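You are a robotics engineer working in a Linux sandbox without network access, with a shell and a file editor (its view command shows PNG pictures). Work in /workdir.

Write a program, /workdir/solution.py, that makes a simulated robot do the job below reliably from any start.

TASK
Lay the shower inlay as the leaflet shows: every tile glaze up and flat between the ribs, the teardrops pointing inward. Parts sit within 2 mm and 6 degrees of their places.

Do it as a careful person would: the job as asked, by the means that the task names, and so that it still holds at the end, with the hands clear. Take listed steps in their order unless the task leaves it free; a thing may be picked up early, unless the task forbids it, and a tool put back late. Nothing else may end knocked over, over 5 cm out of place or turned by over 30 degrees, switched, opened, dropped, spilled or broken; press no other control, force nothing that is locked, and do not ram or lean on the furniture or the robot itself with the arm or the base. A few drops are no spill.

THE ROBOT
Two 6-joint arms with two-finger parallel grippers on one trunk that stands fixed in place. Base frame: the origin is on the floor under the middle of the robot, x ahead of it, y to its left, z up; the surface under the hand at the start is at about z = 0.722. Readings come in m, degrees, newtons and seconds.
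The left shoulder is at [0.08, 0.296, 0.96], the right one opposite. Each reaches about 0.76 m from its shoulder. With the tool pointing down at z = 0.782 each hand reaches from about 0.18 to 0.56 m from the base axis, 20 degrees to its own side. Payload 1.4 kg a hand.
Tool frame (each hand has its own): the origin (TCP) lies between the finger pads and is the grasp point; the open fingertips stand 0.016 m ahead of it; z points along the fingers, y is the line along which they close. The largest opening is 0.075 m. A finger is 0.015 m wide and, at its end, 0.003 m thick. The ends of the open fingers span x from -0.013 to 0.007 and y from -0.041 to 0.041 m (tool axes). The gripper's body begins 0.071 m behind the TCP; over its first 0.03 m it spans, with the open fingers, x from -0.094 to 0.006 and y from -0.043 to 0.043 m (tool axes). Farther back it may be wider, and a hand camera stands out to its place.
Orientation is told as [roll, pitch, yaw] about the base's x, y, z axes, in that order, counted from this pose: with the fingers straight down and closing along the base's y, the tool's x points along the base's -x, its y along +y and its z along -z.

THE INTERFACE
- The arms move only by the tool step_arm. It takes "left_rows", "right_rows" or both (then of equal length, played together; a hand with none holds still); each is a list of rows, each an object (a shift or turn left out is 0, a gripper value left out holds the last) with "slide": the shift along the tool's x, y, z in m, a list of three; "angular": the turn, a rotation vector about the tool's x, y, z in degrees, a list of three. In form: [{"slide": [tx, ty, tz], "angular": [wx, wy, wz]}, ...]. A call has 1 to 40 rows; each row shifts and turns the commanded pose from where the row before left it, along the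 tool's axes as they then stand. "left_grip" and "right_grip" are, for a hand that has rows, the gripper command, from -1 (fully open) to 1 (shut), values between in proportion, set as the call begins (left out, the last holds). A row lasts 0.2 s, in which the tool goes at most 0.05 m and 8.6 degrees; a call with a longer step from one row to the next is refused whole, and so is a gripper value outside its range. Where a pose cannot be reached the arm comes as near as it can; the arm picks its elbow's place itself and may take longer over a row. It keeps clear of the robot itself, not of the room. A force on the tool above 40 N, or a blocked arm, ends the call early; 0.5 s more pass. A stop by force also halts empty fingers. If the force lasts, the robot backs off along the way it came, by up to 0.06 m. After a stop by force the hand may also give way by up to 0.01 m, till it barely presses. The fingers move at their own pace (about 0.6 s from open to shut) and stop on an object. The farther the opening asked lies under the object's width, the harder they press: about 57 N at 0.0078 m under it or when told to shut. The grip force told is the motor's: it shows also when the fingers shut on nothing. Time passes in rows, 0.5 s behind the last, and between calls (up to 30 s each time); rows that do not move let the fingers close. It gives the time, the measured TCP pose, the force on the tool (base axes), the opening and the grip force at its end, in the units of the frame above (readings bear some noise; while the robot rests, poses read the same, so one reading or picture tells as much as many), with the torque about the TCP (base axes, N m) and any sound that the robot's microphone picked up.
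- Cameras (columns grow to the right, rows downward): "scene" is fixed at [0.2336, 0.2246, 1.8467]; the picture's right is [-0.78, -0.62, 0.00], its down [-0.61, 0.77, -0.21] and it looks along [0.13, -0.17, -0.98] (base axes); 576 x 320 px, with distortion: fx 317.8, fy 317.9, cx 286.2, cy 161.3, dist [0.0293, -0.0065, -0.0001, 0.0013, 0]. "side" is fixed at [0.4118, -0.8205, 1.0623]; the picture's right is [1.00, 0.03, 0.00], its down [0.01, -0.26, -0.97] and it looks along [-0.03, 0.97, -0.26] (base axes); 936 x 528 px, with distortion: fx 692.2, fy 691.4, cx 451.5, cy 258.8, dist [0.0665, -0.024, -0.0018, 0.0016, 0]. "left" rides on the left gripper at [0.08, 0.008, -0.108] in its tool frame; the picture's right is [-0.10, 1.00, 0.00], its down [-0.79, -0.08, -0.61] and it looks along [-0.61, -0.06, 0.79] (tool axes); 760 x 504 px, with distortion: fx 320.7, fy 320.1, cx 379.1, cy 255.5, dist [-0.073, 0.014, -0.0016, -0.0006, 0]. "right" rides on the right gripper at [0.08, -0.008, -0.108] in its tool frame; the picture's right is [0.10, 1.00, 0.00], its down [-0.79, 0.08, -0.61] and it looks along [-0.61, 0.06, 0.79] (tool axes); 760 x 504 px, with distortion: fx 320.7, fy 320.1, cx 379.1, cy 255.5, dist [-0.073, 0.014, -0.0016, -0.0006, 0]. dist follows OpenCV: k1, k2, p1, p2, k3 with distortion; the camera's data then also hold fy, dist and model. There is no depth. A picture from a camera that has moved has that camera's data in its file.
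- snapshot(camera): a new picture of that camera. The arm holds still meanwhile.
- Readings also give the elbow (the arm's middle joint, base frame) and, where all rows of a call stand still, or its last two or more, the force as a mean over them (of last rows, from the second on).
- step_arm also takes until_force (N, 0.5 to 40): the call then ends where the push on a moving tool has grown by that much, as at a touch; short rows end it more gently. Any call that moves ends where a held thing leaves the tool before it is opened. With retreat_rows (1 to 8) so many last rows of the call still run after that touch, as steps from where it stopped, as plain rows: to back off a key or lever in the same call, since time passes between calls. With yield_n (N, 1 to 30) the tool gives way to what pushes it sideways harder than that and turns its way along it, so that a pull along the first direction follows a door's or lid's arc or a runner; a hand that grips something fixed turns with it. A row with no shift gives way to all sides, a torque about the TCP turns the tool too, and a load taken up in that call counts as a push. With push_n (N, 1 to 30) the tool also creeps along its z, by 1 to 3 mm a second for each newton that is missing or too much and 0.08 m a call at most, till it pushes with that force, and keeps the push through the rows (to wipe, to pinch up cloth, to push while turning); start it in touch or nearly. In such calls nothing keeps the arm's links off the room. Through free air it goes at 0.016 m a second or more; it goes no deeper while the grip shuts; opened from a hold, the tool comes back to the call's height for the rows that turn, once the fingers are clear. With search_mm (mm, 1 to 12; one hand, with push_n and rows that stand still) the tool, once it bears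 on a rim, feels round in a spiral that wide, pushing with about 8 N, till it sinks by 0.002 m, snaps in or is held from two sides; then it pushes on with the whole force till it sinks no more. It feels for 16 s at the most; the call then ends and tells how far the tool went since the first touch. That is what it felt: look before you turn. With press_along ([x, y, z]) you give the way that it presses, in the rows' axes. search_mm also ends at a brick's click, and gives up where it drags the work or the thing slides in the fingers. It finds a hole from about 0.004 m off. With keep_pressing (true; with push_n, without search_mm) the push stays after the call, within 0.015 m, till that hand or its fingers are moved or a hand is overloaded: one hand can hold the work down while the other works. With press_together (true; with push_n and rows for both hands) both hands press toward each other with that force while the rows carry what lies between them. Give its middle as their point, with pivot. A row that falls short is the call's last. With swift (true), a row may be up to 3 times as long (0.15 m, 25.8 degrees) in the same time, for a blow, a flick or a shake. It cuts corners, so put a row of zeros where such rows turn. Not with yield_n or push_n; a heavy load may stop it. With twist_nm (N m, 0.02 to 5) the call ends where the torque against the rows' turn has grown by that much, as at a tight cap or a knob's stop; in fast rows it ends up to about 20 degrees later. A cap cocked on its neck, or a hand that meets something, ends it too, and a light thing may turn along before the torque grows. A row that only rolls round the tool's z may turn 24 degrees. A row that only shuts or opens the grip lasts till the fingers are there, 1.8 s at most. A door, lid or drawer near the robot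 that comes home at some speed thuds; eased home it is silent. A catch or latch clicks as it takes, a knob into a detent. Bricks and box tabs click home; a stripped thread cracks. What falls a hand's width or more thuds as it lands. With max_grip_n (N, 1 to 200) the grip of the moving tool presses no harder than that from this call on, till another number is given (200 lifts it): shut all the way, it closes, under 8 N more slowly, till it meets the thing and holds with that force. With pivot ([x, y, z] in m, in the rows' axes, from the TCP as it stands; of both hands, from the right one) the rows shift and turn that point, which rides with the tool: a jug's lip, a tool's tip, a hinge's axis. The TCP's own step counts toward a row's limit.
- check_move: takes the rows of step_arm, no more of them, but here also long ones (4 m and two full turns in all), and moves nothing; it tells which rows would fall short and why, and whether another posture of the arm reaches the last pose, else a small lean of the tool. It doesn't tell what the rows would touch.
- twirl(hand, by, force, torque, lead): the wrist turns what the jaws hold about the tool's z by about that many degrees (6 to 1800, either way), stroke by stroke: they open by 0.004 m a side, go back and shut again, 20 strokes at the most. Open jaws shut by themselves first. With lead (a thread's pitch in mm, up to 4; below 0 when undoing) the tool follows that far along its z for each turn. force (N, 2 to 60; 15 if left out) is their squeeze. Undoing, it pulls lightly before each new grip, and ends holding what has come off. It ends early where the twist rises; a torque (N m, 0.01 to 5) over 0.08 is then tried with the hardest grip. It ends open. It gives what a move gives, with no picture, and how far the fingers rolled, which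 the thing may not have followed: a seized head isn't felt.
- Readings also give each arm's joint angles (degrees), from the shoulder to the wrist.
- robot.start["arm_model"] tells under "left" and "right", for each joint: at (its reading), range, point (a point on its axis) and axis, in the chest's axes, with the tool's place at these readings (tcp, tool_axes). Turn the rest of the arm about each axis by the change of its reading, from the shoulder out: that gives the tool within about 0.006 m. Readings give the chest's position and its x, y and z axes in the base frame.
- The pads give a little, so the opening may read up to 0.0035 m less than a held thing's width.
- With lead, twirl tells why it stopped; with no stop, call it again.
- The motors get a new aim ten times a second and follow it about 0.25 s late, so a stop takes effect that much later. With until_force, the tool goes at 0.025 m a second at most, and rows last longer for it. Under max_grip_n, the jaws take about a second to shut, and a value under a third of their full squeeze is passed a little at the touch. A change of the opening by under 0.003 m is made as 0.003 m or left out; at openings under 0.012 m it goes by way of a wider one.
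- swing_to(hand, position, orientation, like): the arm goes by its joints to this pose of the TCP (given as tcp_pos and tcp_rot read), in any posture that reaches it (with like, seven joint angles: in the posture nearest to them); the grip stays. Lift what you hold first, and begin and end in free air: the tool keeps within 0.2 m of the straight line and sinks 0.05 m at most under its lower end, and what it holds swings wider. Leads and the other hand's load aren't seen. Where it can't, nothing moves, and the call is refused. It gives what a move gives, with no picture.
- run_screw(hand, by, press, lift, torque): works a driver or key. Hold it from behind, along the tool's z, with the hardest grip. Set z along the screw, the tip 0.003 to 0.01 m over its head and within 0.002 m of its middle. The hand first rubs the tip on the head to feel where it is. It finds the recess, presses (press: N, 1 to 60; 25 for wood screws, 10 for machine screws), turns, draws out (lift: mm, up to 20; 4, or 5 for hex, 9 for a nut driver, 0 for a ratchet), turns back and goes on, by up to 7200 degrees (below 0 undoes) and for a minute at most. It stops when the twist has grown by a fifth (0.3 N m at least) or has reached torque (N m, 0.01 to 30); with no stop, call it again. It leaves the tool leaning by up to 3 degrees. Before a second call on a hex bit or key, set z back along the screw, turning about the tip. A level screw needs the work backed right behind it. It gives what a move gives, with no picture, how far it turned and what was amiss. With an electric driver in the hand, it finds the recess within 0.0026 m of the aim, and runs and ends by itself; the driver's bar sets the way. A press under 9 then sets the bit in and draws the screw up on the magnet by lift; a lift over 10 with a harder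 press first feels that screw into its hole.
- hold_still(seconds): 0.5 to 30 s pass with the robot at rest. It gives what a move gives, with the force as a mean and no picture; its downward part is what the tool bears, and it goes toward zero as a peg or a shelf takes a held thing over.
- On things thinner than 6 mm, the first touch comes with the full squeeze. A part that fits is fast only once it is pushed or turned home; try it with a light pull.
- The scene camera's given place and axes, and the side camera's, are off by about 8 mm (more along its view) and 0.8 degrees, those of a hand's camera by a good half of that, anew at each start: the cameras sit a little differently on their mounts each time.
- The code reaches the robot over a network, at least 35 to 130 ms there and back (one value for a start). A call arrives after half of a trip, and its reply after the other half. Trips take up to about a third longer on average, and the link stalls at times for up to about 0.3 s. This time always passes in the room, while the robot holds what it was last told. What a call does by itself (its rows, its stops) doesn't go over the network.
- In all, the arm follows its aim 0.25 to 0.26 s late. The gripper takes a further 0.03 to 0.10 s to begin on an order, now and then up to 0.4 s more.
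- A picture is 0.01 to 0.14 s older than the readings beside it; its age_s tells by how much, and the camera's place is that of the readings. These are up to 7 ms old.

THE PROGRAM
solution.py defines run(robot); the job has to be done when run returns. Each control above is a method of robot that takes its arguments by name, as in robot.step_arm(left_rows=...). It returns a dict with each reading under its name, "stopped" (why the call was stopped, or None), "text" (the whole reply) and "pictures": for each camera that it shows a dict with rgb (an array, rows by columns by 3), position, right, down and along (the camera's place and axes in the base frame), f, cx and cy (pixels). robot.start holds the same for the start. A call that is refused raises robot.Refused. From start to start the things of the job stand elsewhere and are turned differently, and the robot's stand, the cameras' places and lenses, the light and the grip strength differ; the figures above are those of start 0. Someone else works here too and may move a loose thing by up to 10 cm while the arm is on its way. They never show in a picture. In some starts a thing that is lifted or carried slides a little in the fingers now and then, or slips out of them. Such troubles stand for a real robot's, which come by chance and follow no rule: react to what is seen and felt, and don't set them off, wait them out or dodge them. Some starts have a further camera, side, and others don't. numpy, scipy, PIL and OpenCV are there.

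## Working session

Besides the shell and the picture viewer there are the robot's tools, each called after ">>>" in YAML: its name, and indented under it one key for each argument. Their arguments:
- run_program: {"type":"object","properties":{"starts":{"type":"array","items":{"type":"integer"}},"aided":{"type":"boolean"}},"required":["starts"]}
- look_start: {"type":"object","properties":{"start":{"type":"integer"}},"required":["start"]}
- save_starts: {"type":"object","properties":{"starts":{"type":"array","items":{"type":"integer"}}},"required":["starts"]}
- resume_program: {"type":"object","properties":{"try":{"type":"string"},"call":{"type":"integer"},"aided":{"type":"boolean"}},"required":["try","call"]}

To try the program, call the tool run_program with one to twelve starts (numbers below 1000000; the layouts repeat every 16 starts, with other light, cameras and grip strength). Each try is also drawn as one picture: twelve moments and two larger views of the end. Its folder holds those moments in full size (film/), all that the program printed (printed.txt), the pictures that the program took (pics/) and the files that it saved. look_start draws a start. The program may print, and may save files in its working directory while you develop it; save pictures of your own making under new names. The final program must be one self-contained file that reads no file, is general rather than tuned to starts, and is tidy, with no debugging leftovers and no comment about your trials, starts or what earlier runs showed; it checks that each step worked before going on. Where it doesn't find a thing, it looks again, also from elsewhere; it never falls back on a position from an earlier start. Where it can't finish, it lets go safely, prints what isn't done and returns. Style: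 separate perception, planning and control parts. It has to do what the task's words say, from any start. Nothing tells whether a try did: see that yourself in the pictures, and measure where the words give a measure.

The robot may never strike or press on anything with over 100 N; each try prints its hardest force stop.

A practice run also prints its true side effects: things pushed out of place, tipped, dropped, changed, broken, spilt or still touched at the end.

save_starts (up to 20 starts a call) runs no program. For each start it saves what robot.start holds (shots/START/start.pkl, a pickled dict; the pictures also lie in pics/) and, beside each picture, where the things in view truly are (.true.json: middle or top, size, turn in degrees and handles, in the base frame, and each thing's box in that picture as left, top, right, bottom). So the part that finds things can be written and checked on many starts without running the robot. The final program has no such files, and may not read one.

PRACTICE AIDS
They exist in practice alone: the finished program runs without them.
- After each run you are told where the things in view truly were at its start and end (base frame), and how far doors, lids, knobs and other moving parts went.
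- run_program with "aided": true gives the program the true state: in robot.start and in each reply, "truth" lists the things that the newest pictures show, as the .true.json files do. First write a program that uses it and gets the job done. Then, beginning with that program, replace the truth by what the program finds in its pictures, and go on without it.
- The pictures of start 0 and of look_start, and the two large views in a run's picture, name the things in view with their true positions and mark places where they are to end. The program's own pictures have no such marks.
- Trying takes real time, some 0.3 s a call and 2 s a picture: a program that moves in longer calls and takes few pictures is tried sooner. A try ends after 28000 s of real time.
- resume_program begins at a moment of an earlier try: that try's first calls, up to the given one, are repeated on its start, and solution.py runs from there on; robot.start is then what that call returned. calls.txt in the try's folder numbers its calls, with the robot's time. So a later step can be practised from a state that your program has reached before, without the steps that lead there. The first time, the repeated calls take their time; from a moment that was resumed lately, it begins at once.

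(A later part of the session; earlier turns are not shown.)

```bash
cd /workdir && cat src/65_plans.py src/70_hand.py
```

```text
# ======================================================================================
# Planning: grasps, transfers and drags
# ======================================================================================

DEPTHS = {"octagon": 5 * MM, "dot": 5 * MM, "strip": 6.5 * MM}
RELEASE = 5 * MM
LOWEST = 6 * MM
STRIP_ROLLS = np.array([0, 4, -4, 8, -8, 12, -12, 16, -16]) * DEG


def grasp_pose(shape, face, lean, offset, roll, opening, depth):
    """The hand in the tile's frame, with the part of the pads that touches centred on it."""
    _, width, height = SIZES[shape]
    bearing = depth * (1 / np.tan(max(21 * DEG + lean, 21 * DEG)) - np.tan(lean)) / 3
    bearing += 2 * MM * max(-lean / (21 * DEG), 0)
    sine, cosine = abs(np.sin(roll)), np.cos(roll)
    wanted = depth * (1 - cosine) + width / 2 * sine
    possible = (height - depth - (opening / 2 + 3 * MM) * sine - 1.2 * MM) / cosine
    middle = flat(0, 0, 0, face * 2 * np.pi / SYMMETRY[shape]) @ shift(-offset - bearing, 0, height - depth)
    return middle @ pose(attitude(0.0, 0.0, roll)) @ pose(attitude(0.0, lean), (0, 0, -min(wanted, possible)))


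class Grasps:
    """The ways to take a tile of one shape, by style, face and hold.

    The hold (lean and offset) lasts till the tile is set down. The style (roll, opening and
    depth) matters only for taking it, as the tile turns flush with the pads.
    """

    def __init__(self, shape):
        width, depth = SIZES[shape][1], DEPTHS[shape]
        if shape == "strip":
            offsets = np.array([45, 60, 75, 90]) * MM
            styles = [(roll * DEG, width + play * MM, depth, (roll / 14) ** 2 + (13 - play) / 10)
                      for roll in (0, 8, -8, 15, -15, 21, -21, 26, -26) for play in (13, 9)]
        else:
            offsets = [0.0]
            styles = [(0.0, width + play * MM, part * depth, (13 - play) / 12 + 5 * (1 - part))
                      for play in (13, 7) for part in (1, 0.65)]
        holds = list(itertools.product(np.arange(-15, 41, 5) * DEG, offsets))
        self.poses = np.array([[[grasp_pose(shape, face, *hold, *style[:3]) for hold in holds]
                                for face in range(SYMMETRY[shape])] for style in styles])
        self.openings, self.style_costs = np.array(styles).T[[1, 3]]
        self.hold_costs = np.array([((lean + 12 * DEG) / (35 * DEG)) ** 2 + (offset / 0.08) ** 4
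                                    for lean, offset in holds])


GRASPS = {shape: Grasps(shape) for shape in SIZES}


def settled_grip(hand_pose, tile, grasp):
    """The tile's pose in the hand once the pads have centred it and turned it flush."""
    face = attitude(angles_of(grasp)[0])[:, 1]
    grip = invert(hand_pose) @ tile.pose
    normal = grip[:3, :3] @ face
    spot = grasp[:3, 3] - face * (grasp[:3, 3] @ face)
    edges = apply(grip, [[*(spot + side * face * tile.width / 2)[:2], tile.height] for side in (-1, 1)])
    turn = Rotation.from_rotvec(np.cross(normal, (0, 1, 0)) / np.sqrt(normal[1])).as_matrix()
    grip = about(edges[edges[:, 2].argmin()], pose(turn)) @ grip
    grip[1, 3] = 0
    return grip


def strip_stages(hand, goal, tray):
    """Where a strip goes in turn: its near end dips into the channel, slides home, and it levels."""
    end = np.sign(invert(hand.grip)[0, 3])
    inward = np.sign((invert(goal) @ tray.pose)[1, 3])
    rolled = goal @ pose(attitude(0.0, 0.0, STRIP_ROLLS))
    margins = hand.margin(raised(rolled, 0.02) @ invert(hand.grip))
    roll = STRIP_ROLLS[np.argmax(np.minimum(margins, 7 * DEG))]
    tip = (end * hand.load.length / 2, 0, 0)

    def stage(height, back, aside, pitch):
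        turn = about(tip, pose(attitude(0.0, -end * pitch * DEG) @ attitude(0.0, 0.0, roll)))
        lift = height * MM + hand.load.width / 2 * abs(np.sin(roll))
        return goal @ shift(-end * back * MM, inward * aside * MM, lift) @ turn

    return [stage(13, 3.5, 1.15, 4), stage(5.5, 3.5, 1.0, 4), stage(5, 0, 0, 4), stage(2, 0, 0, 0)]


def dragged(tile, spot, step):
    """Where a tile comes when a fingertip that rests at a spot on it takes a small step."""
    arm = tile.pose[:2, :2] @ spot[:2]
    turn = (arm[0] * step[1] - arm[1] * step[0]) / ((tile.length / 3.7) ** 2 + arm @ arm)
    return Tile(tile.kind, shift(*step) @ about(apply(tile.pose, spot), flat(0, 0, 0, turn)) @ tile.pose)


class Transfer:
    """A hand takes a tile by a grasp and sets it down at a goal, in a slot or on the table."""

    def __init__(self, cost=np.inf, hand=None, tile=None, grasp=None, opening=None, goal=None):
        self.cost, self.hand, self.tile = cost, hand, tile
        self.grasp, self.opening, self.goal = grasp, opening, goal
        self.slot = None


class Drag:
    """A hand presses its shut fingertips on a tile and draws it along a way."""

    def __init__(self, cost=np.inf, hand=None, tile=None, contact=None, way=None):
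        self.cost, self.hand, self.tile = cost, hand, tile
        self.contact, self.way = contact, way
        self.slot = None


def cheapest(plans):
    return min(plans, key=lambda plan: plan.cost, default=Transfer())


class Planner:
    """Chooses the next tile, the hand and the way, for the world as it is now."""

    EASY = 5.0
    DETOUR = 1.5

    def __init__(self, world, hands):
        self.world, self.hands = world, hands
        self.random = np.random.default_rng(0)
        self.whim = 0.0

    def choose(self, slots):
        """The next thing to do toward filling these slots; its cost is infinite if there is none."""
        stray = self.world.stray()
        below = stray and self.world.slot_under(stray)
        if below and stray.shape != "strip" and below.nudges < 4:
            return self.nudge(stray, below)
        kinds = [slot.kind for slot in slots]
        tiles = [stray] if stray else [tile for tile in self.world.loose if tile.kind in kinds]
        slots = [slot for slot in self.world.empty() if slot.kind in [tile.kind for tile in tiles]]
        if not slots:
            return Transfer()
        places = [self.places(slot.kind, self.world.place_of(slot), stray) for slot in slots]
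        table = [[self.transfer(tile, picks, *place) if tile.kind == slot.kind else Transfer()
                  for slot, place in zip(slots, places)]
                 for tile, picks in zip(tiles, map(self.picks, tiles))]
        costs = np.array([[min(plan.cost, 50 + 50 * (tile.kind != slot.kind))
                           + 0.3 * norm(tile.middle() - self.world.place_of(slot)[:3, 3])
                           for slot, plan in zip(slots, row)] for tile, row in zip(tiles, table)])
        pairs = sorted(zip(*linear_sum_assignment(costs)), key=lambda pair: costs[pair])
        for i, j in pairs:
            plan = table[i][j]
            plan.slot = slots[j]
            if plan.cost > self.EASY and tiles[i].kind == slots[j].kind:
                plan = cheapest([plan, self.drag(tiles[i], places[j]), self.restage(tiles[i], places[j])])
            if np.isfinite(plan.cost):
                return plan
        return self.make_room(tiles[pairs[0][0]])

    def pose_costs(self, hand, hands, opening, obstacles, room):
        """What it costs to work at each pose: infinite out of reach or too near an obstacle."""
        costs = np.full(hands.shape[:-2], np.inf)
        chance = hand.arm.stretch(hands) < 0.03
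        hands = hands[chance]
        if len(hands):
            margin = np.minimum(hand.margin(hands), hand.margin(raised(hands, 0.04)) + 3 * DEG)
            gap, trunk = clearance(hands, hand_points(opening), obstacles), trunk_clearance(hands)
            cost = (np.maximum(1 - margin / (20 * DEG), 0) ** 2 * 1.5 + np.maximum(0.01 - trunk, 0) * 100
                    + np.maximum(room + 2 * MM - gap, 0) / (4 * MM)
                    + self.whim * self.random.random(len(hands)))
            fits = (margin > 3 * DEG) & (gap > room) & (trunk > -0.03)
            fits &= overhang(hands, self.world.tray.pose[0, 3] + 0.22) < 0
            costs[chance] = np.where(fits, cost, np.inf)
        return costs

    def picks(self, tile, but=None):
        """For each hand, by face and hold: the cost and the style of the best way to take a tile."""
        grasps, obstacles = GRASPS[tile.shape], self.world.obstacles(but or tile)
        results = []
        for hand in self.hands:
            costs = np.empty(grasps.poses.shape[:3])
            for opening in set(grasps.openings):
                styles = grasps.openings == opening
                hands = tile.pose @ grasps.poses[styles]
                costs[styles] = self.pose_costs(hand, hands, opening, obstacles, 1.8 * MM)
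            costs += grasps.style_costs[:, None, None] + norm(tile.pose[:2, 3] - hand.arm.base[:2])
            results.append((costs.min(0) + grasps.hold_costs, costs.argmin(0)))
        return results

    def places(self, kind, goal, but=None):
        """The goal and, for each hand, by face and hold: the cost of setting a tile down there."""
        shape = SHAPES[kind]
        rolls = STRIP_ROLLS[:1 + 8 * (shape == "strip" and goal[2, 3] > TABLE)]
        lift = (LOWEST + 2 * MM) * (goal[2, 3] > TABLE)
        hands = (raised(goal, lift) @ pose(attitude(0.0, 0.0, rolls)))[:, None, None] @ GRASPS[shape].poses[0]
        obstacles = self.world.obstacles(but)
        costs = [self.pose_costs(hand, hands, SIZES[shape][1] + RELEASE, obstacles, MM) for hand in self.hands]
        return goal, [(cost + (rolls[:, None, None] / (8 * DEG)) ** 2).min(0) for cost in costs]

    def transfer(self, tile, picks, goal, places):
        """The best way, over both hands and the turns at which the tile looks the same."""
        grasps, count, plans = GRASPS[tile.shape], SYMMETRY[tile.shape], []
        for turn in range(1 if tile.kind == "blue" else count):
            turned = goal @ flat(0, 0, 0, turn * 2 * np.pi / count)
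            swing = abs(angles_of(invert(tile.pose) @ turned)[0])
            for hand, (taking, styles), setting in zip(self.hands, picks, places):
                total = taking + np.roll(setting, -turn, axis=0) + 0.2 * swing
                index = np.unravel_index(total.argmin(), total.shape)
                style = styles[index]
                plans.append(Transfer(total[index], hand, tile, grasps.poses[style][index],
                                      grasps.openings[style], turned))
        return cheapest(plans)

    def free_places(self, tile):
        """Poses on the table beside the tray where the tile would have room, the nearest first."""
        centre, others = self.world.tray.pose[:2, 3], self.world.obstacles(tile)
        offsets = itertools.product(np.arange(-0.08, 0.17, 0.03), np.arange(-0.39, 0.4, 0.03))
        for point in centre + sorted(offsets, key=lambda offset: norm(np.array(offset))):
            for yaw in np.arange(8 if tile.shape == "strip" or tile.kind == "blue" else 1) * 45 * DEG:
                there = Tile(tile.kind, flat(*point, TABLE, yaw))
                outline = there.footprint()
                if (outline[:, 0].min() > centre[0] - 0.12 and np.abs(outline[:, 1]).max() < 0.47
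                        and all(gap_between(outline, other) > 0.02 for other, _ in others)):
                    yield there

    def restage(self, tile, place, away_from=None):
        """Carry a tile to a free place from which it is easier to lay."""
        picks, plans = self.picks(tile), []
        if min(costs.min() for costs, _ in picks) == np.inf:
            return Transfer()
        spots = (there for there in self.free_places(tile)
                 if away_from is None or gap_between(there.footprint(), away_from.footprint()) > 0.08)
        for there in itertools.islice(spots, 60):
            plan = self.transfer(tile, picks, *self.places(tile.kind, there.pose, tile))
            if np.isfinite(plan.cost):
                plan.cost += self.DETOUR + self.transfer(there, self.picks(there, tile), *place).cost
                plans.append(plan)
        return cheapest(plans)

    def make_room(self, stuck):
        """Carry off the nearest neighbour of a tile that can be neither taken nor dragged."""
        others = [tile for tile in self.world.loose if tile is not stuck]
        for tile in sorted(others, key=lambda tile: gap_between(tile.footprint(), stuck.footprint()))[:4]:
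            slots = [slot for slot in self.world.empty() if slot.kind == tile.kind] or self.world.slots[-1:]
            plan = self.restage(tile, self.places(tile.kind, self.world.place_of(slots[0])), stuck)
            if np.isfinite(plan.cost):
                return plan
        return Transfer()

    def contact(self, tile, spot, way):
        """The best drag with the fingertips at this spot of a tile, by the hand's poses alone."""
        yaws, leans, rolls = np.array(list(itertools.product(
            range(-105, 106, 15), range(-10, 31, 10), (0, 15, -15, 30, -30, 40, -40, 48, -48, 55, -55)))).T * DEG
        point, obstacles, plans = apply(tile.pose, spot), self.world.obstacles(tile), []
        for hand in self.hands:
            out = point[:2] - hand.arm.base[:2]
            turns = attitude(np.arctan2(out[1], out[0]) + yaws, leans, rolls)
            lowest = np.outer(-np.sign(rolls), [0, 2.7 * MM, 0])
            hands = pose(turns, point - np.einsum("nij,nj->ni", turns, lowest))
            costs = (leans ** 2 + rolls ** 2) * 1.5 + 0.1 * np.abs(yaws) + norm(out)
            for there in (hands, shift(*way) @ hands):
                costs += self.pose_costs(hand, raised(there, 4 * MM), 0, obstacles, 2 * MM) / 2
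            plans.append(Drag(costs.min(), hand, tile, hands[costs.argmin()], way))
        return cheapest(plans)

    def nudge(self, tile, slot):
        """Draw a tile that has come to rest on a rib into its pocket."""
        toward = unit((self.world.place_of(slot) - tile.pose)[:2, 3])
        spot = np.r_[-4 * MM * toward @ tile.pose[:2, :2], tile.height]
        gap = norm((self.world.place_of(slot) - tile.pose)[:2, 3])
        plan = self.contact(tile, spot, toward * (gap + 4 * MM))
        plan.slot = slot
        return plan

    def shortfall(self, tile):
        """By about how far a tile lies beyond an easy grasp."""
        spots = apply(tile.pose, np.outer(np.linspace(-1, 1, 5) * (tile.length - tile.width) / 3, (1, 0, 0)))
        outs = np.array([spots[:, :2] - hand.arm.base[:2] for hand in self.hands])
        return (norm(outs) - 0.56 - 0.04 * np.abs(unit(outs) @ tile.pose[:2, 0])).min()

    def slides(self, tile, spot, direction):
        """The ways that a tile can be dragged in this direction, each with where it ends."""
        centre = self.world.tray.pose[0, 3]
        others = [(other, min(gap_between(tile.footprint(), other), 6 * MM))
                  for other, _ in self.world.obstacles(tile)]
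        start, ends = tile.footprint(), []
        for count in range(1, 10):
            tile = dragged(tile, spot, 0.01 * direction)
            outline = tile.footprint()
            if (outline[:, 0].min() < min(start[:, 0].min(), centre - 0.12)
                    or outline[:, 0].max() > max(start[:, 0].max() + 0.012, centre + 0.22)
                    or np.abs(outline[:, 1]).max() > max(np.abs(start[:, 1]).max(), 0.47)
                    or any(gap_between(outline, other) < least for other, least in others)):
                break
            ends.append((0.01 * count * direction, tile))
        return ends[::-2]

    def drag(self, tile, place):
        """Drag a tile to where it is easier to take, or at least nearer."""
        options, now = [], self.shortfall(tile)
        alongs = np.array([-100, -55, 0, 55, 100]) * MM if tile.shape == "strip" else [0]
        for along, direction in itertools.product(alongs if tile.on_table() else [], circle(1, 12)):
            spot = np.array([along, 0, tile.height])
            for way, there in self.slides(tile, spot, direction):
                if self.shortfall(there) < max(now - 8 * MM, 0):
                    options.append((self.shortfall(there), spot, way, there))
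        plans = []
        for short, spot, way, there in sorted(options, key=lambda option: option[0])[:80]:
            plan = self.contact(tile, spot, way)
            if np.isfinite(plan.cost):
                then = self.transfer(there, self.picks(there, tile), *place).cost
                plan.cost = self.DETOUR + 0.3 * plan.cost + 5 * norm(way) + min(then, 20 + 100 * max(short, 0))
                plans.append(plan)
        return cheapest(plans)

    def lookout(self):
        """A hand and a pose that show the part of the table that is known least."""
        point = self.world.least_known()
        hand = min(self.hands, key=lambda hand: norm(point[:2] - hand.arm.base[:2]) + 0.08 * hand.parked)
        out = point[:2] - hand.arm.base[:2]
        yaw = np.arctan2(out[1], out[0]) + self.random.uniform(-70, 70) * DEG
        return hand, viewpoint(hand, point, 0.29, yaw, -5 * DEG)


# ======================================================================================
# Control: one hand
# ======================================================================================

class Hand:
    """Moves a hand to true poses, works its fingers and takes its pictures."""

    SHORT = ("out of reach", "would meet")

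    def __init__(self, robot, side):
        self.robot, self.side = robot, side
        self.sign = 1 if side == "left" else -1
        self.arm = Arm(robot.start, side)
        self.reply = robot.start
        self.aim = self.reading()
        self.calibration = Calibration(self.arm, self.aim)
        self.nominal_mount = invert(self.aim) @ camera_pose(robot.start["pictures"][side])
        self.mount = self.nominal_mount
        self.load = self.grip = None
        self.parked = False
        self.free_lag = 0.0

    def _read(self, name):
        return self.reply[f"{self.side}_{name}"]

    def reading(self):
        turn = Rotation.from_euler("xyz", self._read("tcp_rot"), degrees=True).as_matrix()
        return pose(turn @ HAND_IN_TOOL[:3, :3], self._read("tcp_pos")) @ HAND_IN_TOOL

    def opening(self):
        return self._read("gripper_width")

    def force(self):
        return np.array(self._read("force"))

    def where(self):
        return self.calibration.true(self.calibration.reading)

    def lag(self):
        """How far the hand stays above its commanded pose."""
        return self.calibration.reading[2, 3] - self.aim[2, 3]

    def blocked(self):
        return bool(self.reply.get("stopped")) or self.lag() > self.free_lag + 6 * MM

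    def margin(self, hands):
        return self.arm.margin(self.calibration.to_read(hands))

    def _play(self, aims, **options):
        """Run the commanded pose through these poses; False if the call ended early."""
        for first in range(0, len(aims), 40):
            chain = np.array([self.aim, *aims[first:first + 40]]) @ invert(HAND_IN_TOOL)
            rows = [{"slide": step[:3, 3].tolist(),
                     "angular": Rotation.from_matrix(step[:3, :3]).as_rotvec(degrees=True).tolist()}
                    for step in invert(chain[:-1]) @ chain[1:]]
            self.reply = self.robot.step_arm(**{self.side + "_rows": rows}, **options)
            self.calibration.moved(self.reading())
            if self.reply["stopped"] or any(words in self.reply["text"] for words in self.SHORT):
                self.aim = self.reading()
                return False
            self.aim = chain[-1] @ HAND_IN_TOOL
        return True

    def move(self, *waypoints, pace=0.035, **options):
        """Go through true poses, at most pace metres a row."""
        legs = zip((self.where(), *waypoints), waypoints)
        path = [aim for leg in legs for aim in route(self, *leg, pace)]
        lag = twist_between(self.calibration.reading, self.aim)
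        fade = np.minimum(np.arange(1, len(path) + 1) / 2, 1)
        aims = [displace(aim, lag * (1 - part)) for aim, part in zip(path, fade)]
        arrived = self._play(aims + aims[-1:], **options)
        self.parked, self.free_lag = False, self.lag()
        return arrived

    def adjust(self, twist, rest=0, **options):
        """Add a small twist to the commanded pose, which keeps what the joints lag behind it."""
        rows = int(max(norm(twist[3:]) / (4 * MM), norm(twist[:3]) / (2 * DEG))) + 1
        aims = [displace(self.aim, twist * (k + 1) / rows) for k in range(rows)]
        return self._play(aims + aims[-1:] * rest, **options)

    def set_opening(self, opening, **options):
        grip = float(np.clip(1 - 2 * opening / WIDEST, -1, 1))
        return self._play([self.aim], **{self.side + "_grip": grip}, **options)

    def view(self):
        picture = self.robot.snapshot(camera=self.side)["pictures"][self.side]
        return View(picture, self.where(), self.calibration.uncertainty(), self.mount, self.opening())
```

```bash
cd /workdir && cat src/80_skills.py src/90_job.py dev_common.py dev_a.py show.py v1.py u6.py
```

```text
# ======================================================================================
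# Control: taking, setting down and dragging tiles
# ======================================================================================

class Worker:
    """The skills of the two hands, each steered by its camera."""

    SQUEEZE = {"octagon": 25, "dot": 20, "strip": 45}
    AIM = {"octagon": 0.65 * MM, "dot": 0.55 * MM, "strip": 0.6 * MM}
    CRUISE = TABLE + 50 * MM

    def __init__(self, world, hands):
        self.world, self.hands = world, hands

    def park(self, hand):
        if not hand.parked:
            self.cross(hand, flat(0.33, hand.sign * 0.44, 0.90, hand.sign * 0.3))
            hand.parked = True

    def travel(self, hand, *stops, pace=0.035):
        for other in self.hands:
            if other is not hand:
                self.park(other)
        self.cross(hand, *stops, pace=pace)

    def cross(self, hand, *stops, pace=0.035):
        """Rise clear of the tiles, cross over and come down."""
        level = self.CRUISE + 0.015 * bool(hand.load and hand.load.shape == "strip")
        way = [hand.where(), *stops]
        way = [raised(where, max(level - where[2, 3], 0)) for where in way] + [stops[-1]]
        way = [end for start, end in zip([hand.where()] + way, way) if norm(twist_between(start, end)) > 2 * MM]
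        if way and not hand.move(*way, pace=pace):
            raise Trouble(f"the {hand.side} hand did not get there")

    def approach(self, hand, tile, where):
        """Come above a pose given in the tile's frame, and find the tile there anew."""
        self.travel(hand, raised(tile.pose @ where, 45 * MM))
        self.world.look(hand, search=True)
        found = self.world.nearest(tile, 12 * MM)
        if found is None or found.score < 0.55:
            self.world.lose(found or tile)
            raise Trouble("the tile is not where it was")
        turn = angles_of(invert(found.pose) @ tile.pose)[0]
        drift = wrap(turn, 2 * np.pi / SYMMETRY[tile.shape])
        if abs(turn if tile.kind == "blue" else drift) > 10 * DEG:
            raise Trouble("the tile has turned")
        found.pose = found.pose @ flat(0, 0, 0, turn - drift)
        return found

    def close_in(self, hand, tile, where, tolerance):
        """Bring the hand to a pose given in the tile's frame, picture by picture."""
        for attempt in range(6):
            view = self.world.look(hand)
            if tile.score < 0.45:
                raise Trouble("the tile is not where it was")
            error = twist_between(view.hand, tile.pose @ where)
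            slack = 1 + 0.15 * attempt
            if (norm(error[3:5]) < tolerance * slack and abs(error[5]) < 1.0 * MM * slack
                    and norm(error[:3]) < 1.8 * DEG * slack or attempt == 5 or hand.blocked()):
                return
            hand.adjust(error * (1 if norm(error[3:]) > 3 * MM else 0.7), rest=1)

    def take(self, plan):
        hand = plan.hand
        hand.set_opening(plan.opening)
        tile = self.approach(hand, plan.tile, plan.grasp)
        grasp = tile.pose @ plan.grasp
        hand.move(raised(grasp, tile.top() - grasp[2, 3] + 6 * MM), pace=0.02)
        self.close_in(hand, tile, plan.grasp, 1.8 * MM)
        hand.set_opening(0, max_grip_n=self.SQUEEZE[tile.shape])
        if abs(hand.opening() - tile.width + MM) > 3.5 * MM:
            if hand.opening() < 3 * MM and tile.shape == "dot":
                self.world.mirages.append(tile.middle())
            hand.set_opening(plan.opening)
            self.world.lose(tile)
            raise Trouble("the fingers missed the tile")
        self.world.loose.remove(tile)
        hand.load, hand.grip = tile, settled_grip(hand.where(), tile, plan.grasp)
        tile.in_hand, tile.spread = True, World.HELD

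    def watch_load(self, hand):
        """Look at the tile in the fingers, and at what lies below it."""
        tile = hand.load
        view = self.world.look(hand)
        if abs(hand.opening() - tile.width + MM) > 4 * MM:
            raise Trouble("the tile has left the fingers")
        return view

    def steer(self, hand, goal, tolerance, window, tries):
        """Bring the held tile over a goal and into a window of heights above it."""
        tile = hand.load
        marks = prism(tile_outline(tile.shape), 0, 0) / 2
        if tile.shape == "strip":
            marks = np.outer((1, 0), (np.sign(invert(hand.grip)[0, 3]) * tile.length / 2, 0, 0))
        for attempt in range(tries + 1):
            view = self.watch_load(hand)
            miss = apply(goal, marks) - apply(tile.pose, marks)
            high = -miss[0, 2] if tile.shape == "strip" else -miss[:, 2].mean()
            error = twist_between(tile.pose, goal)
            slack = 1 + 0.06 * attempt
            aligned = norm(miss[:, :2]).max() < tolerance * slack and norm(error[:2]) < 1.8 * DEG * slack
            level = window[0] * slack < high < window[1] * slack
            if aligned and level or attempt == tries or hand.blocked():
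                return aligned and high < window[1] + 2 * MM
            error[:2] *= norm(error[:2]) > 1.0 * DEG
            error[5] *= not level or tile.shape == "strip" and norm(error[:2]) > 0
            error *= np.where(np.abs(error) > np.repeat((DEG, 2 * MM), 3), 0.95, 0.7)
            hand.adjust(twist_between(view.hand, displace(tile.pose, error) @ invert(tile.pose) @ view.hand), rest=1)

    def stages(self, hand, plan):
        """The poses that the tile goes through on its way down, with tolerance and height window."""
        tile, goal, aim = hand.load, plan.goal, self.AIM[hand.load.shape]
        if plan.slot is None:
            return [(raised(goal, 1.5 * MM), 3 * MM, (-1.5 * MM, 1.5 * MM))]
        if tile.shape == "strip":
            limits = [(aim * 1.2, (-1.5 * MM, 3 * MM)), (aim * 2, (-2 * MM, 1.5 * MM)),
                      (aim, (-2 * MM, 2 * MM)), (aim * 1.6, (-2 * MM, 1.2 * MM))]
            return [(where, *limit) for where, limit in zip(strip_stages(hand, goal, self.world.tray), limits)]
        heights = np.arange(LOWEST, 13 * MM, 0.25 * MM)
        hands = np.array([raised(goal, height) for height in heights]) @ invert(hand.grip)
        gaps = clearance(hands, hand_points(tile.width + RELEASE), self.world.obstacles())
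        height = heights[np.argmax(np.minimum(gaps, 1.5 * MM))]
        return [(raised(goal, 14 * MM), 1.5 * MM, (-2.5 * MM, 4 * MM)),
                (raised(goal, height), aim, (-1.2 * MM, 2 * MM))]

    def set_down(self, plan):
        hand, tile = plan.hand, plan.hand.load
        stages = self.stages(hand, plan)
        above = raised(stages[0][0], 10 * MM) @ invert(hand.grip)
        inward = (self.world.tray.pose - hand.where())[:2, 3]
        detour = [shift(*0.7 * inward) @ hand.where()] * int(tile.shape == "strip" and inward[0] < -0.12)
        self.travel(hand, *detour, above, pace=0.025)
        for attempt in range(3):
            if attempt:
                hand.move(raised(hand.where(), 14 * MM), pace=0.01)
            if all(self.steer(hand, *stage, 9) for stage in stages):
                break
        self.open_and_rise(hand)
        return Tile(tile.kind, plan.goal)

    def open_and_rise(self, hand):
        hand.set_opening(hand.load.width + RELEASE)
        hand.load = None
        hand.move(raised(hand.where(), 35 * MM), pace=0.015)

    def let_go(self, hand):
        """After a mishap: lower whatever is still held till it touches, and come clear."""
        if hand.load:
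            if hand.opening() > 5 * MM:
                hand.adjust(np.r_[0, 0, 0, 0, 0, TABLE - hand.where()[2, 3]], until_force=8)
            self.world.suspect(hand.where()[:3, 3], 0.05, 5)
            self.world.suspect(hand.load.middle(), 0.05, 2)
            self.open_and_rise(hand)

    def drag(self, plan):
        hand = plan.hand
        hand.set_opening(0, max_grip_n=10)
        where = invert(plan.tile.pose) @ plan.contact
        tile = self.approach(hand, plan.tile, where)
        hover = invert(tile.pose) @ raised(tile.pose @ where, 5 * MM)
        hand.move(raised(tile.pose @ hover, 4 * MM), pace=0.02)
        self.close_in(hand, tile, hover, 2 * MM)
        gap = (hand.where() - tile.pose @ where)[2, 3]
        hand.adjust(np.r_[0, 0, 0, 0, 0, -gap - self.PRESS], rest=1)
        hand.adjust(np.r_[0, 0, 0, plan.way, 0], rest=2)
        hand.move(raised(hand.where(), 35 * MM), pace=0.015)
        self.world.lose(tile)
        return tile

    PRESS = 4 * MM


# ======================================================================================
# The job
# ======================================================================================

class Job:
    """Works through the leaflet, one checked action at a time."""

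    ACTIONS = 90

    def __init__(self, robot):
        self.hands = [Hand(robot, side) for side in ("left", "right")]
        self.world = World()
        self.planner = Planner(self.world, self.hands)
        self.worker = Worker(self.world, self.hands)
        self.actions = 0

    def prepare(self):
        """Measure each camera's seat on its hand, and each arm's errors against the tray."""
        for hand in self.hands:
            self.worker.park(hand)
            views = []
            for opening in (WIDEST, 28 * MM):
                hand.set_opening(opening)
                views.append(hand.view())
            hand.mount, _ = find_mount(views)
            hand.set_opening(0, max_grip_n=10)
        for hand in self.hands:
            self.find_tray(hand)
            for yaw, lean in ((-100, 0), (0, 15)):
                centre = self.world.tray.pose[:3, 3]
                self.worker.travel(hand, viewpoint(hand, centre, 0.2, hand.sign * yaw * DEG, lean * DEG))
                self.world.look(hand, search=True)

    def find_tray(self, hand):
        known = [] if self.world.tray is None else [self.world.tray.pose[:2, 3]] * 2
        points = known + [(0.44, 0.05), (0.44, 0.2), (0.44, -0.12), (0.55, 0.05), (0.33, 0.05)]
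        for point, yaw in zip(points, itertools.cycle((-60, -20, -85))):
            self.worker.travel(hand, viewpoint(hand, np.r_[point, FLOOR], 0.3, hand.sign * yaw * DEG))
            if self.world.find_tray(hand):
                return
        raise Trouble("the tray was not found")

    def search(self, looks):
        """Look round, each time from elsewhere, till every tile is accounted for."""
        for _ in range(looks):
            if not self.world.missing():
                return
            hand, where = self.planner.lookout()
            self.worker.travel(hand, where)
            self.world.look(hand, search=True)

    def act(self, plan):
        if isinstance(plan, Drag):
            self.worker.drag(plan)
            self.world.look(plan.hand, search=True)
        else:
            self.worker.take(plan)
            tile = self.worker.set_down(plan)
            if plan.slot:
                self.check(plan.hand, plan.slot)
            else:
                self.world.loose.append(tile)
                self.world.look(plan.hand, search=True)

    def check(self, hand, slot):
        slot.filled = True

    def complete(self, step):
        failures = 0
        while failures < 8 and self.actions < self.ACTIONS and not all(slot.filled for slot in step):
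            self.actions += 1
            self.planner.whim = 0.7 * failures
            try:
                self.search(6)
                plan = self.planner.choose([slot for slot in step if not slot.filled])
                if not np.isfinite(plan.cost):
                    raise Trouble("no tile can be had")
                self.act(plan)
                failures = 0
            except Trouble:
                failures += 1
                for hand in self.hands:
                    self.worker.let_go(hand)

    def work(self):
        self.prepare()
        self.search(24)
        for step in self.world.steps:
            self.complete(step)
        for hand in self.hands:
            self.worker.park(hand)


import pickle,time,traceback
LOG=[]
np.set_printoptions(suppress=True,linewidth=200,precision=2)
U=np.r_[[57.3]*3,[1e3]*3]
OUT=[]
def P(*a):
    if not OUT: OUT.append(open('log.txt','w'))
    print(*a,file=OUT[0],flush=True)
def ang(T): return angles_of(T)/DEG
_look=World.look
def look(self,hand,extra=(),search=False):
    w0=hand.where();loose0=[(t.kind,t.pose) for t in self.loose];g0=hand.grip
    v=_look(self,hand,extra,search)
    n=len(LOG)
    LOG.append(dict(side=hand.side,rgb=cv2.imencode('.png',v.rgb)[1],hand=v.hand,start=w0,cov=v.covariance,mount=v.mount,opening=v.opening,tray=self.tray.pose,f=v.focal[0],fy=v.focal[1],cx=v.centre[0],cy=v.centre[1],dist=v.distortion,
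       loose=[(t.kind,t.pose,t.score) for t in self.loose],loose0=loose0,filled=[s.filled for s in self.slots],grip0=g0,load=hand.load and (hand.load.kind,hand.load.pose,hand.load.score),extra=[(t.kind,t.pose,t.score) for t in extra]))
    s=f'  #{n} {hand.side[0]} sure{int(v.sure)}{int(v.on_tray)} d{twist_between(w0,v.hand)*U} z{(v.hand[2,3]-TABLE)/MM:.1f}'
    if hand.load:
        g=invert(v.hand)@hand.load.pose;s+=f' load {hand.load.score:.2f}/{hand.load.seen} g{g[:3,3]/MM}{ang(g)} w{hand.opening()/MM:.1f}'
    if search: s+=f' loose {len(self.loose)}'
    P(s);return v
World.look=look
_play=Hand._play
def play(self,aims,**o):
    ok=_play(self,aims,**o)
    if not ok: P('  !! play',self.side,self.reply['stopped'],self.reply['text'][:300].replace('\n',' | '))
    return ok
Hand._play=play
_adj=Hand.adjust
def adj(self,tw,*a,**k):
    ok=_adj(self,tw,*a,**k);P('    adjust',tw*U,'lag',twist_between(self.aim,self.reading())[3:]/MM,'F',self.force());return ok
Hand.adjust=adj
def save(robot): pickle.dump(dict(log=LOG,truth=robot.start.get('truth')),open('log.pkl','wb'))
def run(robot):
    try: run2(robot)
    except Exception: P(traceback.format_exc())
    save(robot)
def run2(robot):
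    H=[Hand(robot,s) for s in('left','right')];W=World();K=Worker(W,H);PL=Planner(W,H)
    for h in H: h.move(flat(.33,h.sign*.44,.90,h.sign*.3))
    for h in H:
        V=[]
        for w in(.075,.028): h.set_opening(w);V.append(h.view())
        h.mount,sc=find_mount(V);P(h.side,'mount',twist_between(h.nominal_mount,h.mount)*U,sc)
        h.set_opening(.0)
    for h in H:
        sg=h.sign
        K.travel(h,viewpoint(h,[.44,.05,FLOOR] if W.tray is None else W.tray.pose[:3,3],.30,-sg*60*DEG));P('tray',W.find_tray(h),W.tray.pose[:3,3])
        c=W.tray.pose[:3,3]
        for d,yaw,lean in((.2,-100,0),(.2,0,15)):
            K.travel(h,viewpoint(h,c,d,sg*yaw*DEG,lean*DEG));W.look(h,search=True)
        for dx,dy,yaw in((.2,.1,-30),(.05,.2,-90),(.05,.36,-90),(.2,.3,0),(-.05,.25,-90)):
            K.travel(h,viewpoint(h,[c[0]+dx,c[1]+sg*dy,TABLE],.32,sg*yaw*DEG,-10*DEG));W.look(h,search=True)
    for t in W.loose: P(t.kind,t.pose[:2,3],round(ang(t.pose)[0]),round(t.range,2))
    for step in W.steps:
        fails=0
        while fails<3:
            slots=[s for s in step if not s.filled];tiles=[t for t in W.loose if t.kind in[s.kind for s in slots]]
            if not tiles: break
            t0=time.time();plan=PL.next_transfer(tiles,slots)
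            if plan is None: P('no plan',[str(s) for s in slots]);break
            P('PLAN',plan.slot,plan.hand.side,'cost',round(plan.cost,2),'from',plan.tile.pose[:2,3],'grasp',ang(plan.grasp),plan.opening,'t',plan.hand.reply['t'],round(time.time()-t0,1))
            try:
                K.take(plan);P('  took',plan.hand.opening(),plan.hand._read('finger_force'))
                t=K.set_down(plan);e=invert(plan.goal)@t.pose
                P('LAID',round(t.score,2),e[:3,3]/MM,ang(e))
            except Trouble as e:
                P('TROUBLE',e);fails+=1;h=plan.hand
                if h.load: h.set_opening(h.load.width+.008);h.load=None
                K.travel(h,viewpoint(h,h.where()[:3,3]*[1,1,0]+[0,0,TABLE],.28,ang(h.where())[0]*DEG));W.look(h,search=True)
    h=H[0];K.travel(h,viewpoint(h,W.tray.pose[:3,3],.27,-80*DEG));W.look(h)
    for h in H: K.park(h)
from core import *
import pickle,sys
np.set_printoptions(suppress=True,linewidth=200,precision=2)
U=np.r_[[57.3]*3,[1e3]*3]
def load(run):
    D=pickle.load(open(f'runs/{run}/log.pkl','rb'));return D['log']
def mkview(e):
    e=dict(e);e['rgb']=cv2.imdecode(e['rgb'],1);return View(e,e['hand'],e['cov'],e['mount'],e['opening'])
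def outline(im,v,kind,T,col,k=1,o0=(0,0)):
    t=Tile(kind,T);o=tile_outline(t.shape);n=20
    o=np.concatenate([np.linspace(a,b,n) for a,b in zip(o,np.roll(o,-1,0))])
    p=v.pixels_of(apply(T,np.c_[o,np.full(len(o),t.height)]))
    cv2.polylines(im,[np.round(((p-o0+.5)*k-.5)*16).astype(np.int32)],True,col,1,cv2.LINE_AA,4)
def panel(e,n,crop=None,k=1,draw=True):
    v=mkview(e);x0,y0,w,h=crop or (0,0,760,504)
    im=cv2.resize(v.rgb[y0:y0+h,x0:x0+w],None,fx=k,fy=k,interpolation=cv2.INTER_CUBIC if k>1 else cv2.INTER_AREA)
    if draw:
        for kind,T,sc in e['loose']:
            if share_in_view(v,Tile(kind,T))>.1: outline(im,v,kind,T,(255,0,255) if sc>.6 else (0,255,255),k,(x0,y0))
        for kind,T,sc in e['extra']+([e['load']] if e['load'] else []): outline(im,v,kind,T,(255,0,0),k,(x0,y0))
    cv2.putText(im,str(n),(4,18),0,.6,(255,255,0),2);return im
if __name__=='__main__':
    L=load(sys.argv[1]);ns=[int(x) for x in sys.argv[2].split(',')];mode=sys.argv[3] if len(sys.argv)>3 else 'f'
    crop,k,c={'f':(None,.66,3),'c':((230,0,300,340),1.25,4),'z':((280,130,200,200),2,4),'F':(None,1,2)}[mode[0]]
    ims=[panel(L[n],n,crop,k,'n' not in mode) for n in ns];c=min(c,len(ims))
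    while len(ims)%c: ims.append(ims[0]*0)
    cv2.imwrite('tmp/v.png',np.vstack([np.hstack(ims[i:i+c]) for i in range(0,len(ims),c)])[...,::-1])
from show import *
import core
def state(e):
    W=World();W.tray=Body(TRAY_MODEL,e['tray'])
    for s,f in zip(W.slots,e['filled']): s.filled=f
    return W
def dots(im,res,k,o0,own=None):
    edges,pix,miss,cl=res
    for i in range(len(pix)):
        if own is None or edges.owner[i]==own:
            p=((pix[i]-o0+.5)*k-.5);c=(0,255,0) if abs(miss[i])<.5 and cl[i]>.5 else (255,255,0) if abs(miss[i])<1 else (255,0,0)
            cv2.circle(im,tuple(np.round(p).astype(int)),2,c if cl[i]>.2 else (0,0,255),-1)
if __name__=='__main__':
    L=load('008_start0');ims=[]
    for n in (111,113,116,140,186,219):
        e=L[n];v=mkview(e);W=state(e)
        g=L[{113:111,116:111,140:138,219:213}.get(n,n)];g=invert(g['hand'])@g['load'][1]
        t=Tile(e['load'][0],v.hand@g,np.array([.5*DEG,1.5*DEG,.5*DEG,2*MM,.3*MM,.7*MM]));t.in_hand=True
        res=fit(v,[t],[Body(TRAY_MODEL,e['tray'])]+W.laid(),reaches=(5,3,2,2),hold_camera=True)
        print(n,t.score,t.seen,twist_between(g,invert(v.hand)@t.pose)*U)
        p=v.pixels_of(t.middle()[None])[0].astype(int);crop=(p[0]-80,p[1]-75,160,150)
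        im=panel(e,n,crop,3.2,False);dots(im,res,3.2,crop[:2]);ims.append(im)
    cv2.imwrite('tmp/v.png',np.vstack([np.hstack(ims[:3]),np.hstack(ims[3:])])[...,::-1])
import json,numpy as np,cv2,glob
np.set_printoptions(suppress=True,linewidth=170,precision=2)
for st in range(16):
    T={}
    for f in glob.glob(f'shots/{st}/pics/*.true.json'):
        for t in json.load(open(f))['things']: T[tuple(t['centre'])]=t
    out=[]
    for c,t in T.items():
        d=min(np.hypot(c[0]-.08,c[1]-s*.296) for s in(1,-1))
        if d>.55 or c[0]<.25: out.append(f"{t['name'][:3]}({c[0]:.2f},{c[1]:.2f})r{d:.2f}")
    cam=json.load(open(f'shots/{st}/pics/000_scene.json'));im=cv2.imread(f'shots/{st}/pics/000_scene.png')[...,::-1].astype(float)
    R=np.c_[cam['right'],cam['down'],cam['along']];p=np.array(cam['position'])
    def back(px):
        r=np.c_[(px[:,0]-cam['cx'])/cam['f'],(px[:,1]-cam['cy'])/cam['f'],np.ones(len(px))]@R.T
        return (p+r*((.73-p[2])/r[:,2:]))[:,:2]
    tt=[t for t in json.load(open(f'shots/{st}/pics/000_scene.true.json'))['things'] if 'box' in t]
    off=np.median([np.array(t['centre'][:2])-back(np.array([[(t['box'][0]+t['box'][2])/2,(t['box'][1]+t['box'][3])/2]]))[0] for t in tt],0)
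    L=np.log(im+8);a=L[...,0]-L[...,1];b=L[...,2]-L[...,1]
    m=((a<-.12)&(b<-.08)&(L[...,1]<np.log(150))).astype(np.uint8)
    n,lab,stt,_=cv2.connectedComponentsWithStats(m);S=[]
    for k in range(1,n):
        if 35<stt[k,4]<400:
            P=back(np.argwhere(lab==k)[:,::-1])+off;c=P.mean(0);ax=np.linalg.svd(P-c)[2];e=np.ptp((P-c)@ax.T,axis=0)
            if e[0]>.08 and e[1]<.03 and .3<c[0]<.85 and abs(c[1])<.6:
                sh=np.array([.08,.296*np.sign(c[1])]);hd=np.arctan2(*(c-sh)[::-1]);y=np.arctan2(ax[0,1],ax[0,0])
                S.append(f"[{c[0]:.2f},{c[1]:.2f} L{e[0]:.2f} r{np.linalg.norm(c-sh):.2f} rel{(np.degrees(y-hd)+90)%180-90:.0f}]")
    print(st,' '.join(S),'|',' '.join(out))
```

```bash
cd /workdir && cat shots/0/pics/000_scene.true.json | head -c 1500; echo; ls runs runs/008_start0 | head -60; cat u7.py | head -40; python u6.py
```

```text
{"time_s": 0.0, "things": [{"name": "teardrop tile", "centre": [0.288, -0.143, 0.727], "size": [0.054, 0.054, 0.01], "yaw": 15.0, "tilt": 0, "foot_top_z": [0.722, 0.732], "box": [330, 136, 346, 152]}, {"name": "white octagon tile", "centre": [0.486, -0.044, 0.727], "size": [0.054, 0.054, 0.01], "yaw": -91.0, "tilt": 0, "foot_top_z": [0.722, 0.732], "box": [271, 124, 286, 139]}, {"name": "white octagon tile", "centre": [0.385, 0.423, 0.727], "size": [0.054, 0.054, 0.01], "yaw": -92.0, "tilt": 0, "foot_top_z": [0.722, 0.732], "box": [206, 244, 223, 261]}, {"name": "teardrop tile", "centre": [0.299, 0.321, 0.727], "size": [0.054, 0.054, 0.01], "yaw": 90.0, "tilt": 0, "foot_top_z": [0.722, 0.732]}, {"name": "white octagon tile", "centre": [0.295, -0.026, 0.727], "size": [0.054, 0.054, 0.01], "yaw": -79.0, "tilt": 0, "foot_top_z": [0.722, 0.732], "box": [309, 159, 325, 175]}, {"name": "red octagon tile", "centre":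 [0.565, -0.144, 0.727], "size": [0.054, 0.054, 0.01], "yaw": -90.0, "tilt": 0, "foot_top_z": [0.722, 0.732], "box": [271, 91, 283, 106]}, {"name": "red octagon tile", "centre": [0.261, 0.401, 0.727], "size": [0.054, 0.054, 0.01], "yaw": -104.0, "tilt": 0, "foot_top_z": [0.722, 0.732], "box": [238, 263, 255, 280]}, {"name": "white octagon tile", "centre": [0.408, -0.059, 0.727], "size": [0.054, 0.054, 0.01], "yaw": -89.0, "tilt": 0, "foot_top_z": [0.722, 0.732], "box": [290, 135, 305, 148]}, {"name": "teardrop tile", "centre": [0.612, 0.214, 0.727], "size": [0.054, 0.054,
runs:
002_start1
003_start0
004_start0
005_start0
006_start1
006_start12
006_start2
006_start29
006_start3
006_start5
007_start0
007_start10
007_start13
007_start5
007_start6
007_start7
008_start0
008_start2
009_start2

runs/008_start0:
calls.txt
film
film.png
log.pkl
log.txt
pics
printed.txt
solution.py
from core import *
import pickle
np.set_printoptions(suppress=True,linewidth=170,precision=3)
S0=pickle.load(open('shots/0/start.pkl','rb'));arm=Arm(S0,'left');print(arm.links,arm.wrist,arm.base,S0['arm_model']['left']['range'])
T=pose(attitude(.5,.2,-.3),(.4,.2,.8));print(twist_between(T,arm.hands(arm.joints(T))))
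r=np.arange(.3,.8,.005)
def reach(yaw,lean,roll,z=.731,m=6):
    ok=arm.margin(pose(attitude(yaw*DEG,lean*DEG,roll*DEG),np.c_[.08+r,.296+0*r,z+0*r]))>m*DEG
    return r[ok].max() if ok.any() else 0
for yaw in(0,15,30,45,60,75,90,105):
    print(yaw,[(ro,)+max((round(float(reach(yaw,le,-ro)),3),le) for le in range(-20,36,5)) for ro in(0,10,20,30,40,50,60)],[ (ro,float(round(reach(yaw,0,ro),3))) for ro in(30,)])
r=np.arange(.05,.4,.005)
for yaw in(0,45,90):
    print(yaw,[(le,float(r[arm.margin(pose(attitude(yaw*DEG,le*DEG),np.c_[.08+r,.296+0*r,.728+0*r]))>3*DEG].min().round(3))) for le in(-20,-10,0,10)])
0 [0.51,-0.54 L0.48 r0.50 rel30] [0.58,0.01 L0.22 r0.57 rel-42] [0.61,0.40 L0.23 r0.54 rel65] | 
1 [0.74,-0.03 L0.22 r0.71 rel45] [0.68,0.24 L0.22 r0.60 rel-81] | 
2 [0.64,-0.18 L0.22 r0.57 rel77] [0.58,0.19 L0.20 r0.51 rel82] [0.31,-0.60 L0.12 r0.38 rel53] | 
3 [0.63,-0.20 L0.17 r0.56 rel76] [0.53,0.31 L0.22 r0.45 rel-72] | tea(0.24,0.18)r0.20 whi(0.23,-0.21)r0.17 red(0.23,0.27)r0.15 bla(0.21,-0.40)r0.16
4 [0.65,0.25 L0.22 r0.57 rel-71] [0.51,-0.54 L0.33 r0.50 rel31] [0.62,0.01 L0.22 r0.61 rel79] | 
5 [0.76,-0.27 L0.18 r0.68 rel80] [0.68,0.24 L0.23 r0.61 rel-54] | 
6 [0.67,-0.54 L0.43 r0.63 rel22] [0.73,-0.16 L0.22 r0.67 rel71] [0.70,0.28 L0.22 r0.62 rel2] | whi(0.62,-0.06)r0.59 whi(0.67,0.38)r0.59 bla(0.58,0.53)r0.56
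7 [0.70,-0.02 L0.11 r0.68 rel-79] [0.69,0.35 L0.22 r0.61 rel-60] | red(0.64,-0.14)r0.58
8 [0.33,-0.42 L0.33 r0.28 rel-64] [0.70,-0.09 L0.23 r0.66 rel62] [0.33,-0.12 L0.24 r0.30 rel55] [0.73,0.17 L0.23 r0.66 rel-80] [0.31,0.04 L0.17 r0.34 rel-41] | whi(0.61,-0.10)r0.57
9 [0.53,-0.25 L0.22 r0.46 rel83] [0.55,0.30 L0.22 r0.47 rel73] | tea(0.23,-0.23)r0.16 tea(0.21,0.22)r0.15 whi(0.24,-0.14)r0.22 red(0.24,0.32)r0.16 bla(0.23,-0.34)r0.16
10 [0.83,-0.09 L0.09 r0.78 rel71] [0.61,-0.18 L0.20 r0.54 rel-88] [0.75,-0.06 L0.08 r0.71 rel67] | 
11 [0.72,0.30 L0.23 r0.64 rel49] | whi(0.67,0.12)r0.62
12 [0.49,-0.07 L0.22 r0.47 rel66] [0.53,0.18 L0.22 r0.46 rel-64] | tea(0.24,0.12)r0.24 red(0.21,0.24)r0.14 bla(0.20,-0.28)r0.12
13 [0.75,-0.04 L0.22 r0.71 rel74] [0.33,-0.21 L0.30 r0.27 rel71] [0.67,0.15 L0.23 r0.61 rel-81] | 
14 [0.67,0.02 L0.22 r0.65 rel-69] [0.71,0.27 L0.22 r0.63 rel61] [0.33,0.38 L0.27 r0.27 rel72] | 
15 [0.70,0.33 L0.21 r0.62 rel68] [0.33,0.43 L0.38 r0.28 rel63] [0.68,-0.04 L0.22 r0.66 rel80] [0.33,-0.17 L0.58 r0.28 rel65] | red(0.64,-0.25)r0.56 tea(0.70,0.11)r0.64
```

```bash
cd /workdir && head -40 runs/008_start0/log.txt; cat runs/008_start0/printed.txt | head; ls runs/007_start5 runs/006_start1; cat start0/pics/000_scene.json | head -c 600
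```

```text
left mount [ 0.3  -0.11 -0.38 -2.06  5.72  7.04] 1.0
right mount [-0.03 -0.48  0.25  0.9  -0.39 -0.63] 0.9948979591836735
tray True [0.4  0.14 0.73]
  #0 l sure11 d[-0.33  0.49 -0.04 -0.27 -1.92  0.64] z70.3 loose 3
  #1 l sure11 d[-0.82  0.09 -0.4   1.07 -1.23  3.9 ] z80.3 loose 5
  #2 l sure11 d[-0.29  0.47 -0.15 -0.12 -2.47  0.6 ] z171.0 loose 7
  #3 l sure11 d[-0.12  0.26  0.02 -1.89 -0.05 -1.06] z174.9 loose 11
  #4 l sure10 d[-0.01  0.03  0.03 -1.23  0.73  0.54] z176.8 loose 14
  #5 l sure11 d[-0.17  0.13  0.28 -0.66  3.37  0.82] z172.5 loose 14
  #6 l sure11 d[-0.    0.34 -0.01 -0.82  1.26  0.51] z178.2 loose 14
tray True [0.4  0.14 0.73]
  #7 r sure11 d[-0.04 -0.13  0.1  -1.65  1.22  0.18] z82.3 loose 14
  #8 r sure11 d[-0.11 -0.38  0.08 -0.46  0.51  2.9 ] z89.7 loose 14
  #9 r sure11 d[ 0.18  0.14  0.04 -2.54  0.68  0.63] z170.8 loose 16
  #10 r sure11 d[ 0.26 -0.12 -0.24  0.3  -1.01  0.8 ] z178.6 loose 17
  #11 r sure11 d[ 0.26 -0.15 -0.18  0.75  1.15  0.7 ] z186.1 loose 19
  #12 r sure10 d[-0.04  0.2  -0.15 -0.39 -2.17  0.1 ] z182.0 loose 20
  #13 r sure11 d[ 0.37 -0.16 -0.27  0.54 -0.08  0.34] z185.2 loose 20
green [0.58 0.02] -71 0.31
blue [0.61 0.22] -149 0.33
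green [0.6 0.4] -103 0.33
black [0.36 0.48] 25 0.34
yellow [0.37 0.54] 19 0.33
yellow [0.28 0.49] 47 0.34
blue [0.3  0.32] 90 0.37
white [0.38 0.43] -2 0.32
white [0.5  0.35] 2 0.4
white [0.46 0.42] 11 0.35
red [0.26 0.41] 31 0.34
black [ 0.35 -0.24] -20 0.35
black [ 0.28 -0.24] 7 0.41
red [ 0.56 -0.14] 1 0.31
black [ 0.55 -0.25] 41 0.35
blue [ 0.29 -0.14] 15 0.33
blue [ 0.41 -0.14] -172 0.33
white [ 0.4  -0.06] 1 0.34
white [ 0.48 -0.04] -1 0.4
white [ 0.29 -0.02] 11 0.36
PLAN green tile at (-94, 0) mm in the tray left cost 1.89 from [0.58 0.02] grasp [ 0. 15.  8.] 0.028200000000000003 t 51.1 1.0
  #14 l sure11 d[0.27 0.23 0.29 0.53 3.25 0.41] z54.4 loose 20
runs/006_start1:
calls.txt
film
film.png
log.pkl
pics
printed.txt
solution.py

runs/007_start5:
calls.txt
film
film.png
log.pkl
log.txt
pics
printed.txt
solution.py
{"position": [0.2336, 0.2246, 1.8467], "right": [-0.7843, -0.6204, 0.0], "down": [-0.6064, 0.7665, -0.2116], "along": [0.1313, -0.1659, -0.9774], "f": 317.8, "cx": 286.2, "cy": 161.3, "fy": 317.9, "dist": [0.0293, -0.0065, -0.0001, 0.0013, 0], "model": "radial", "age_s": 0.078}
```

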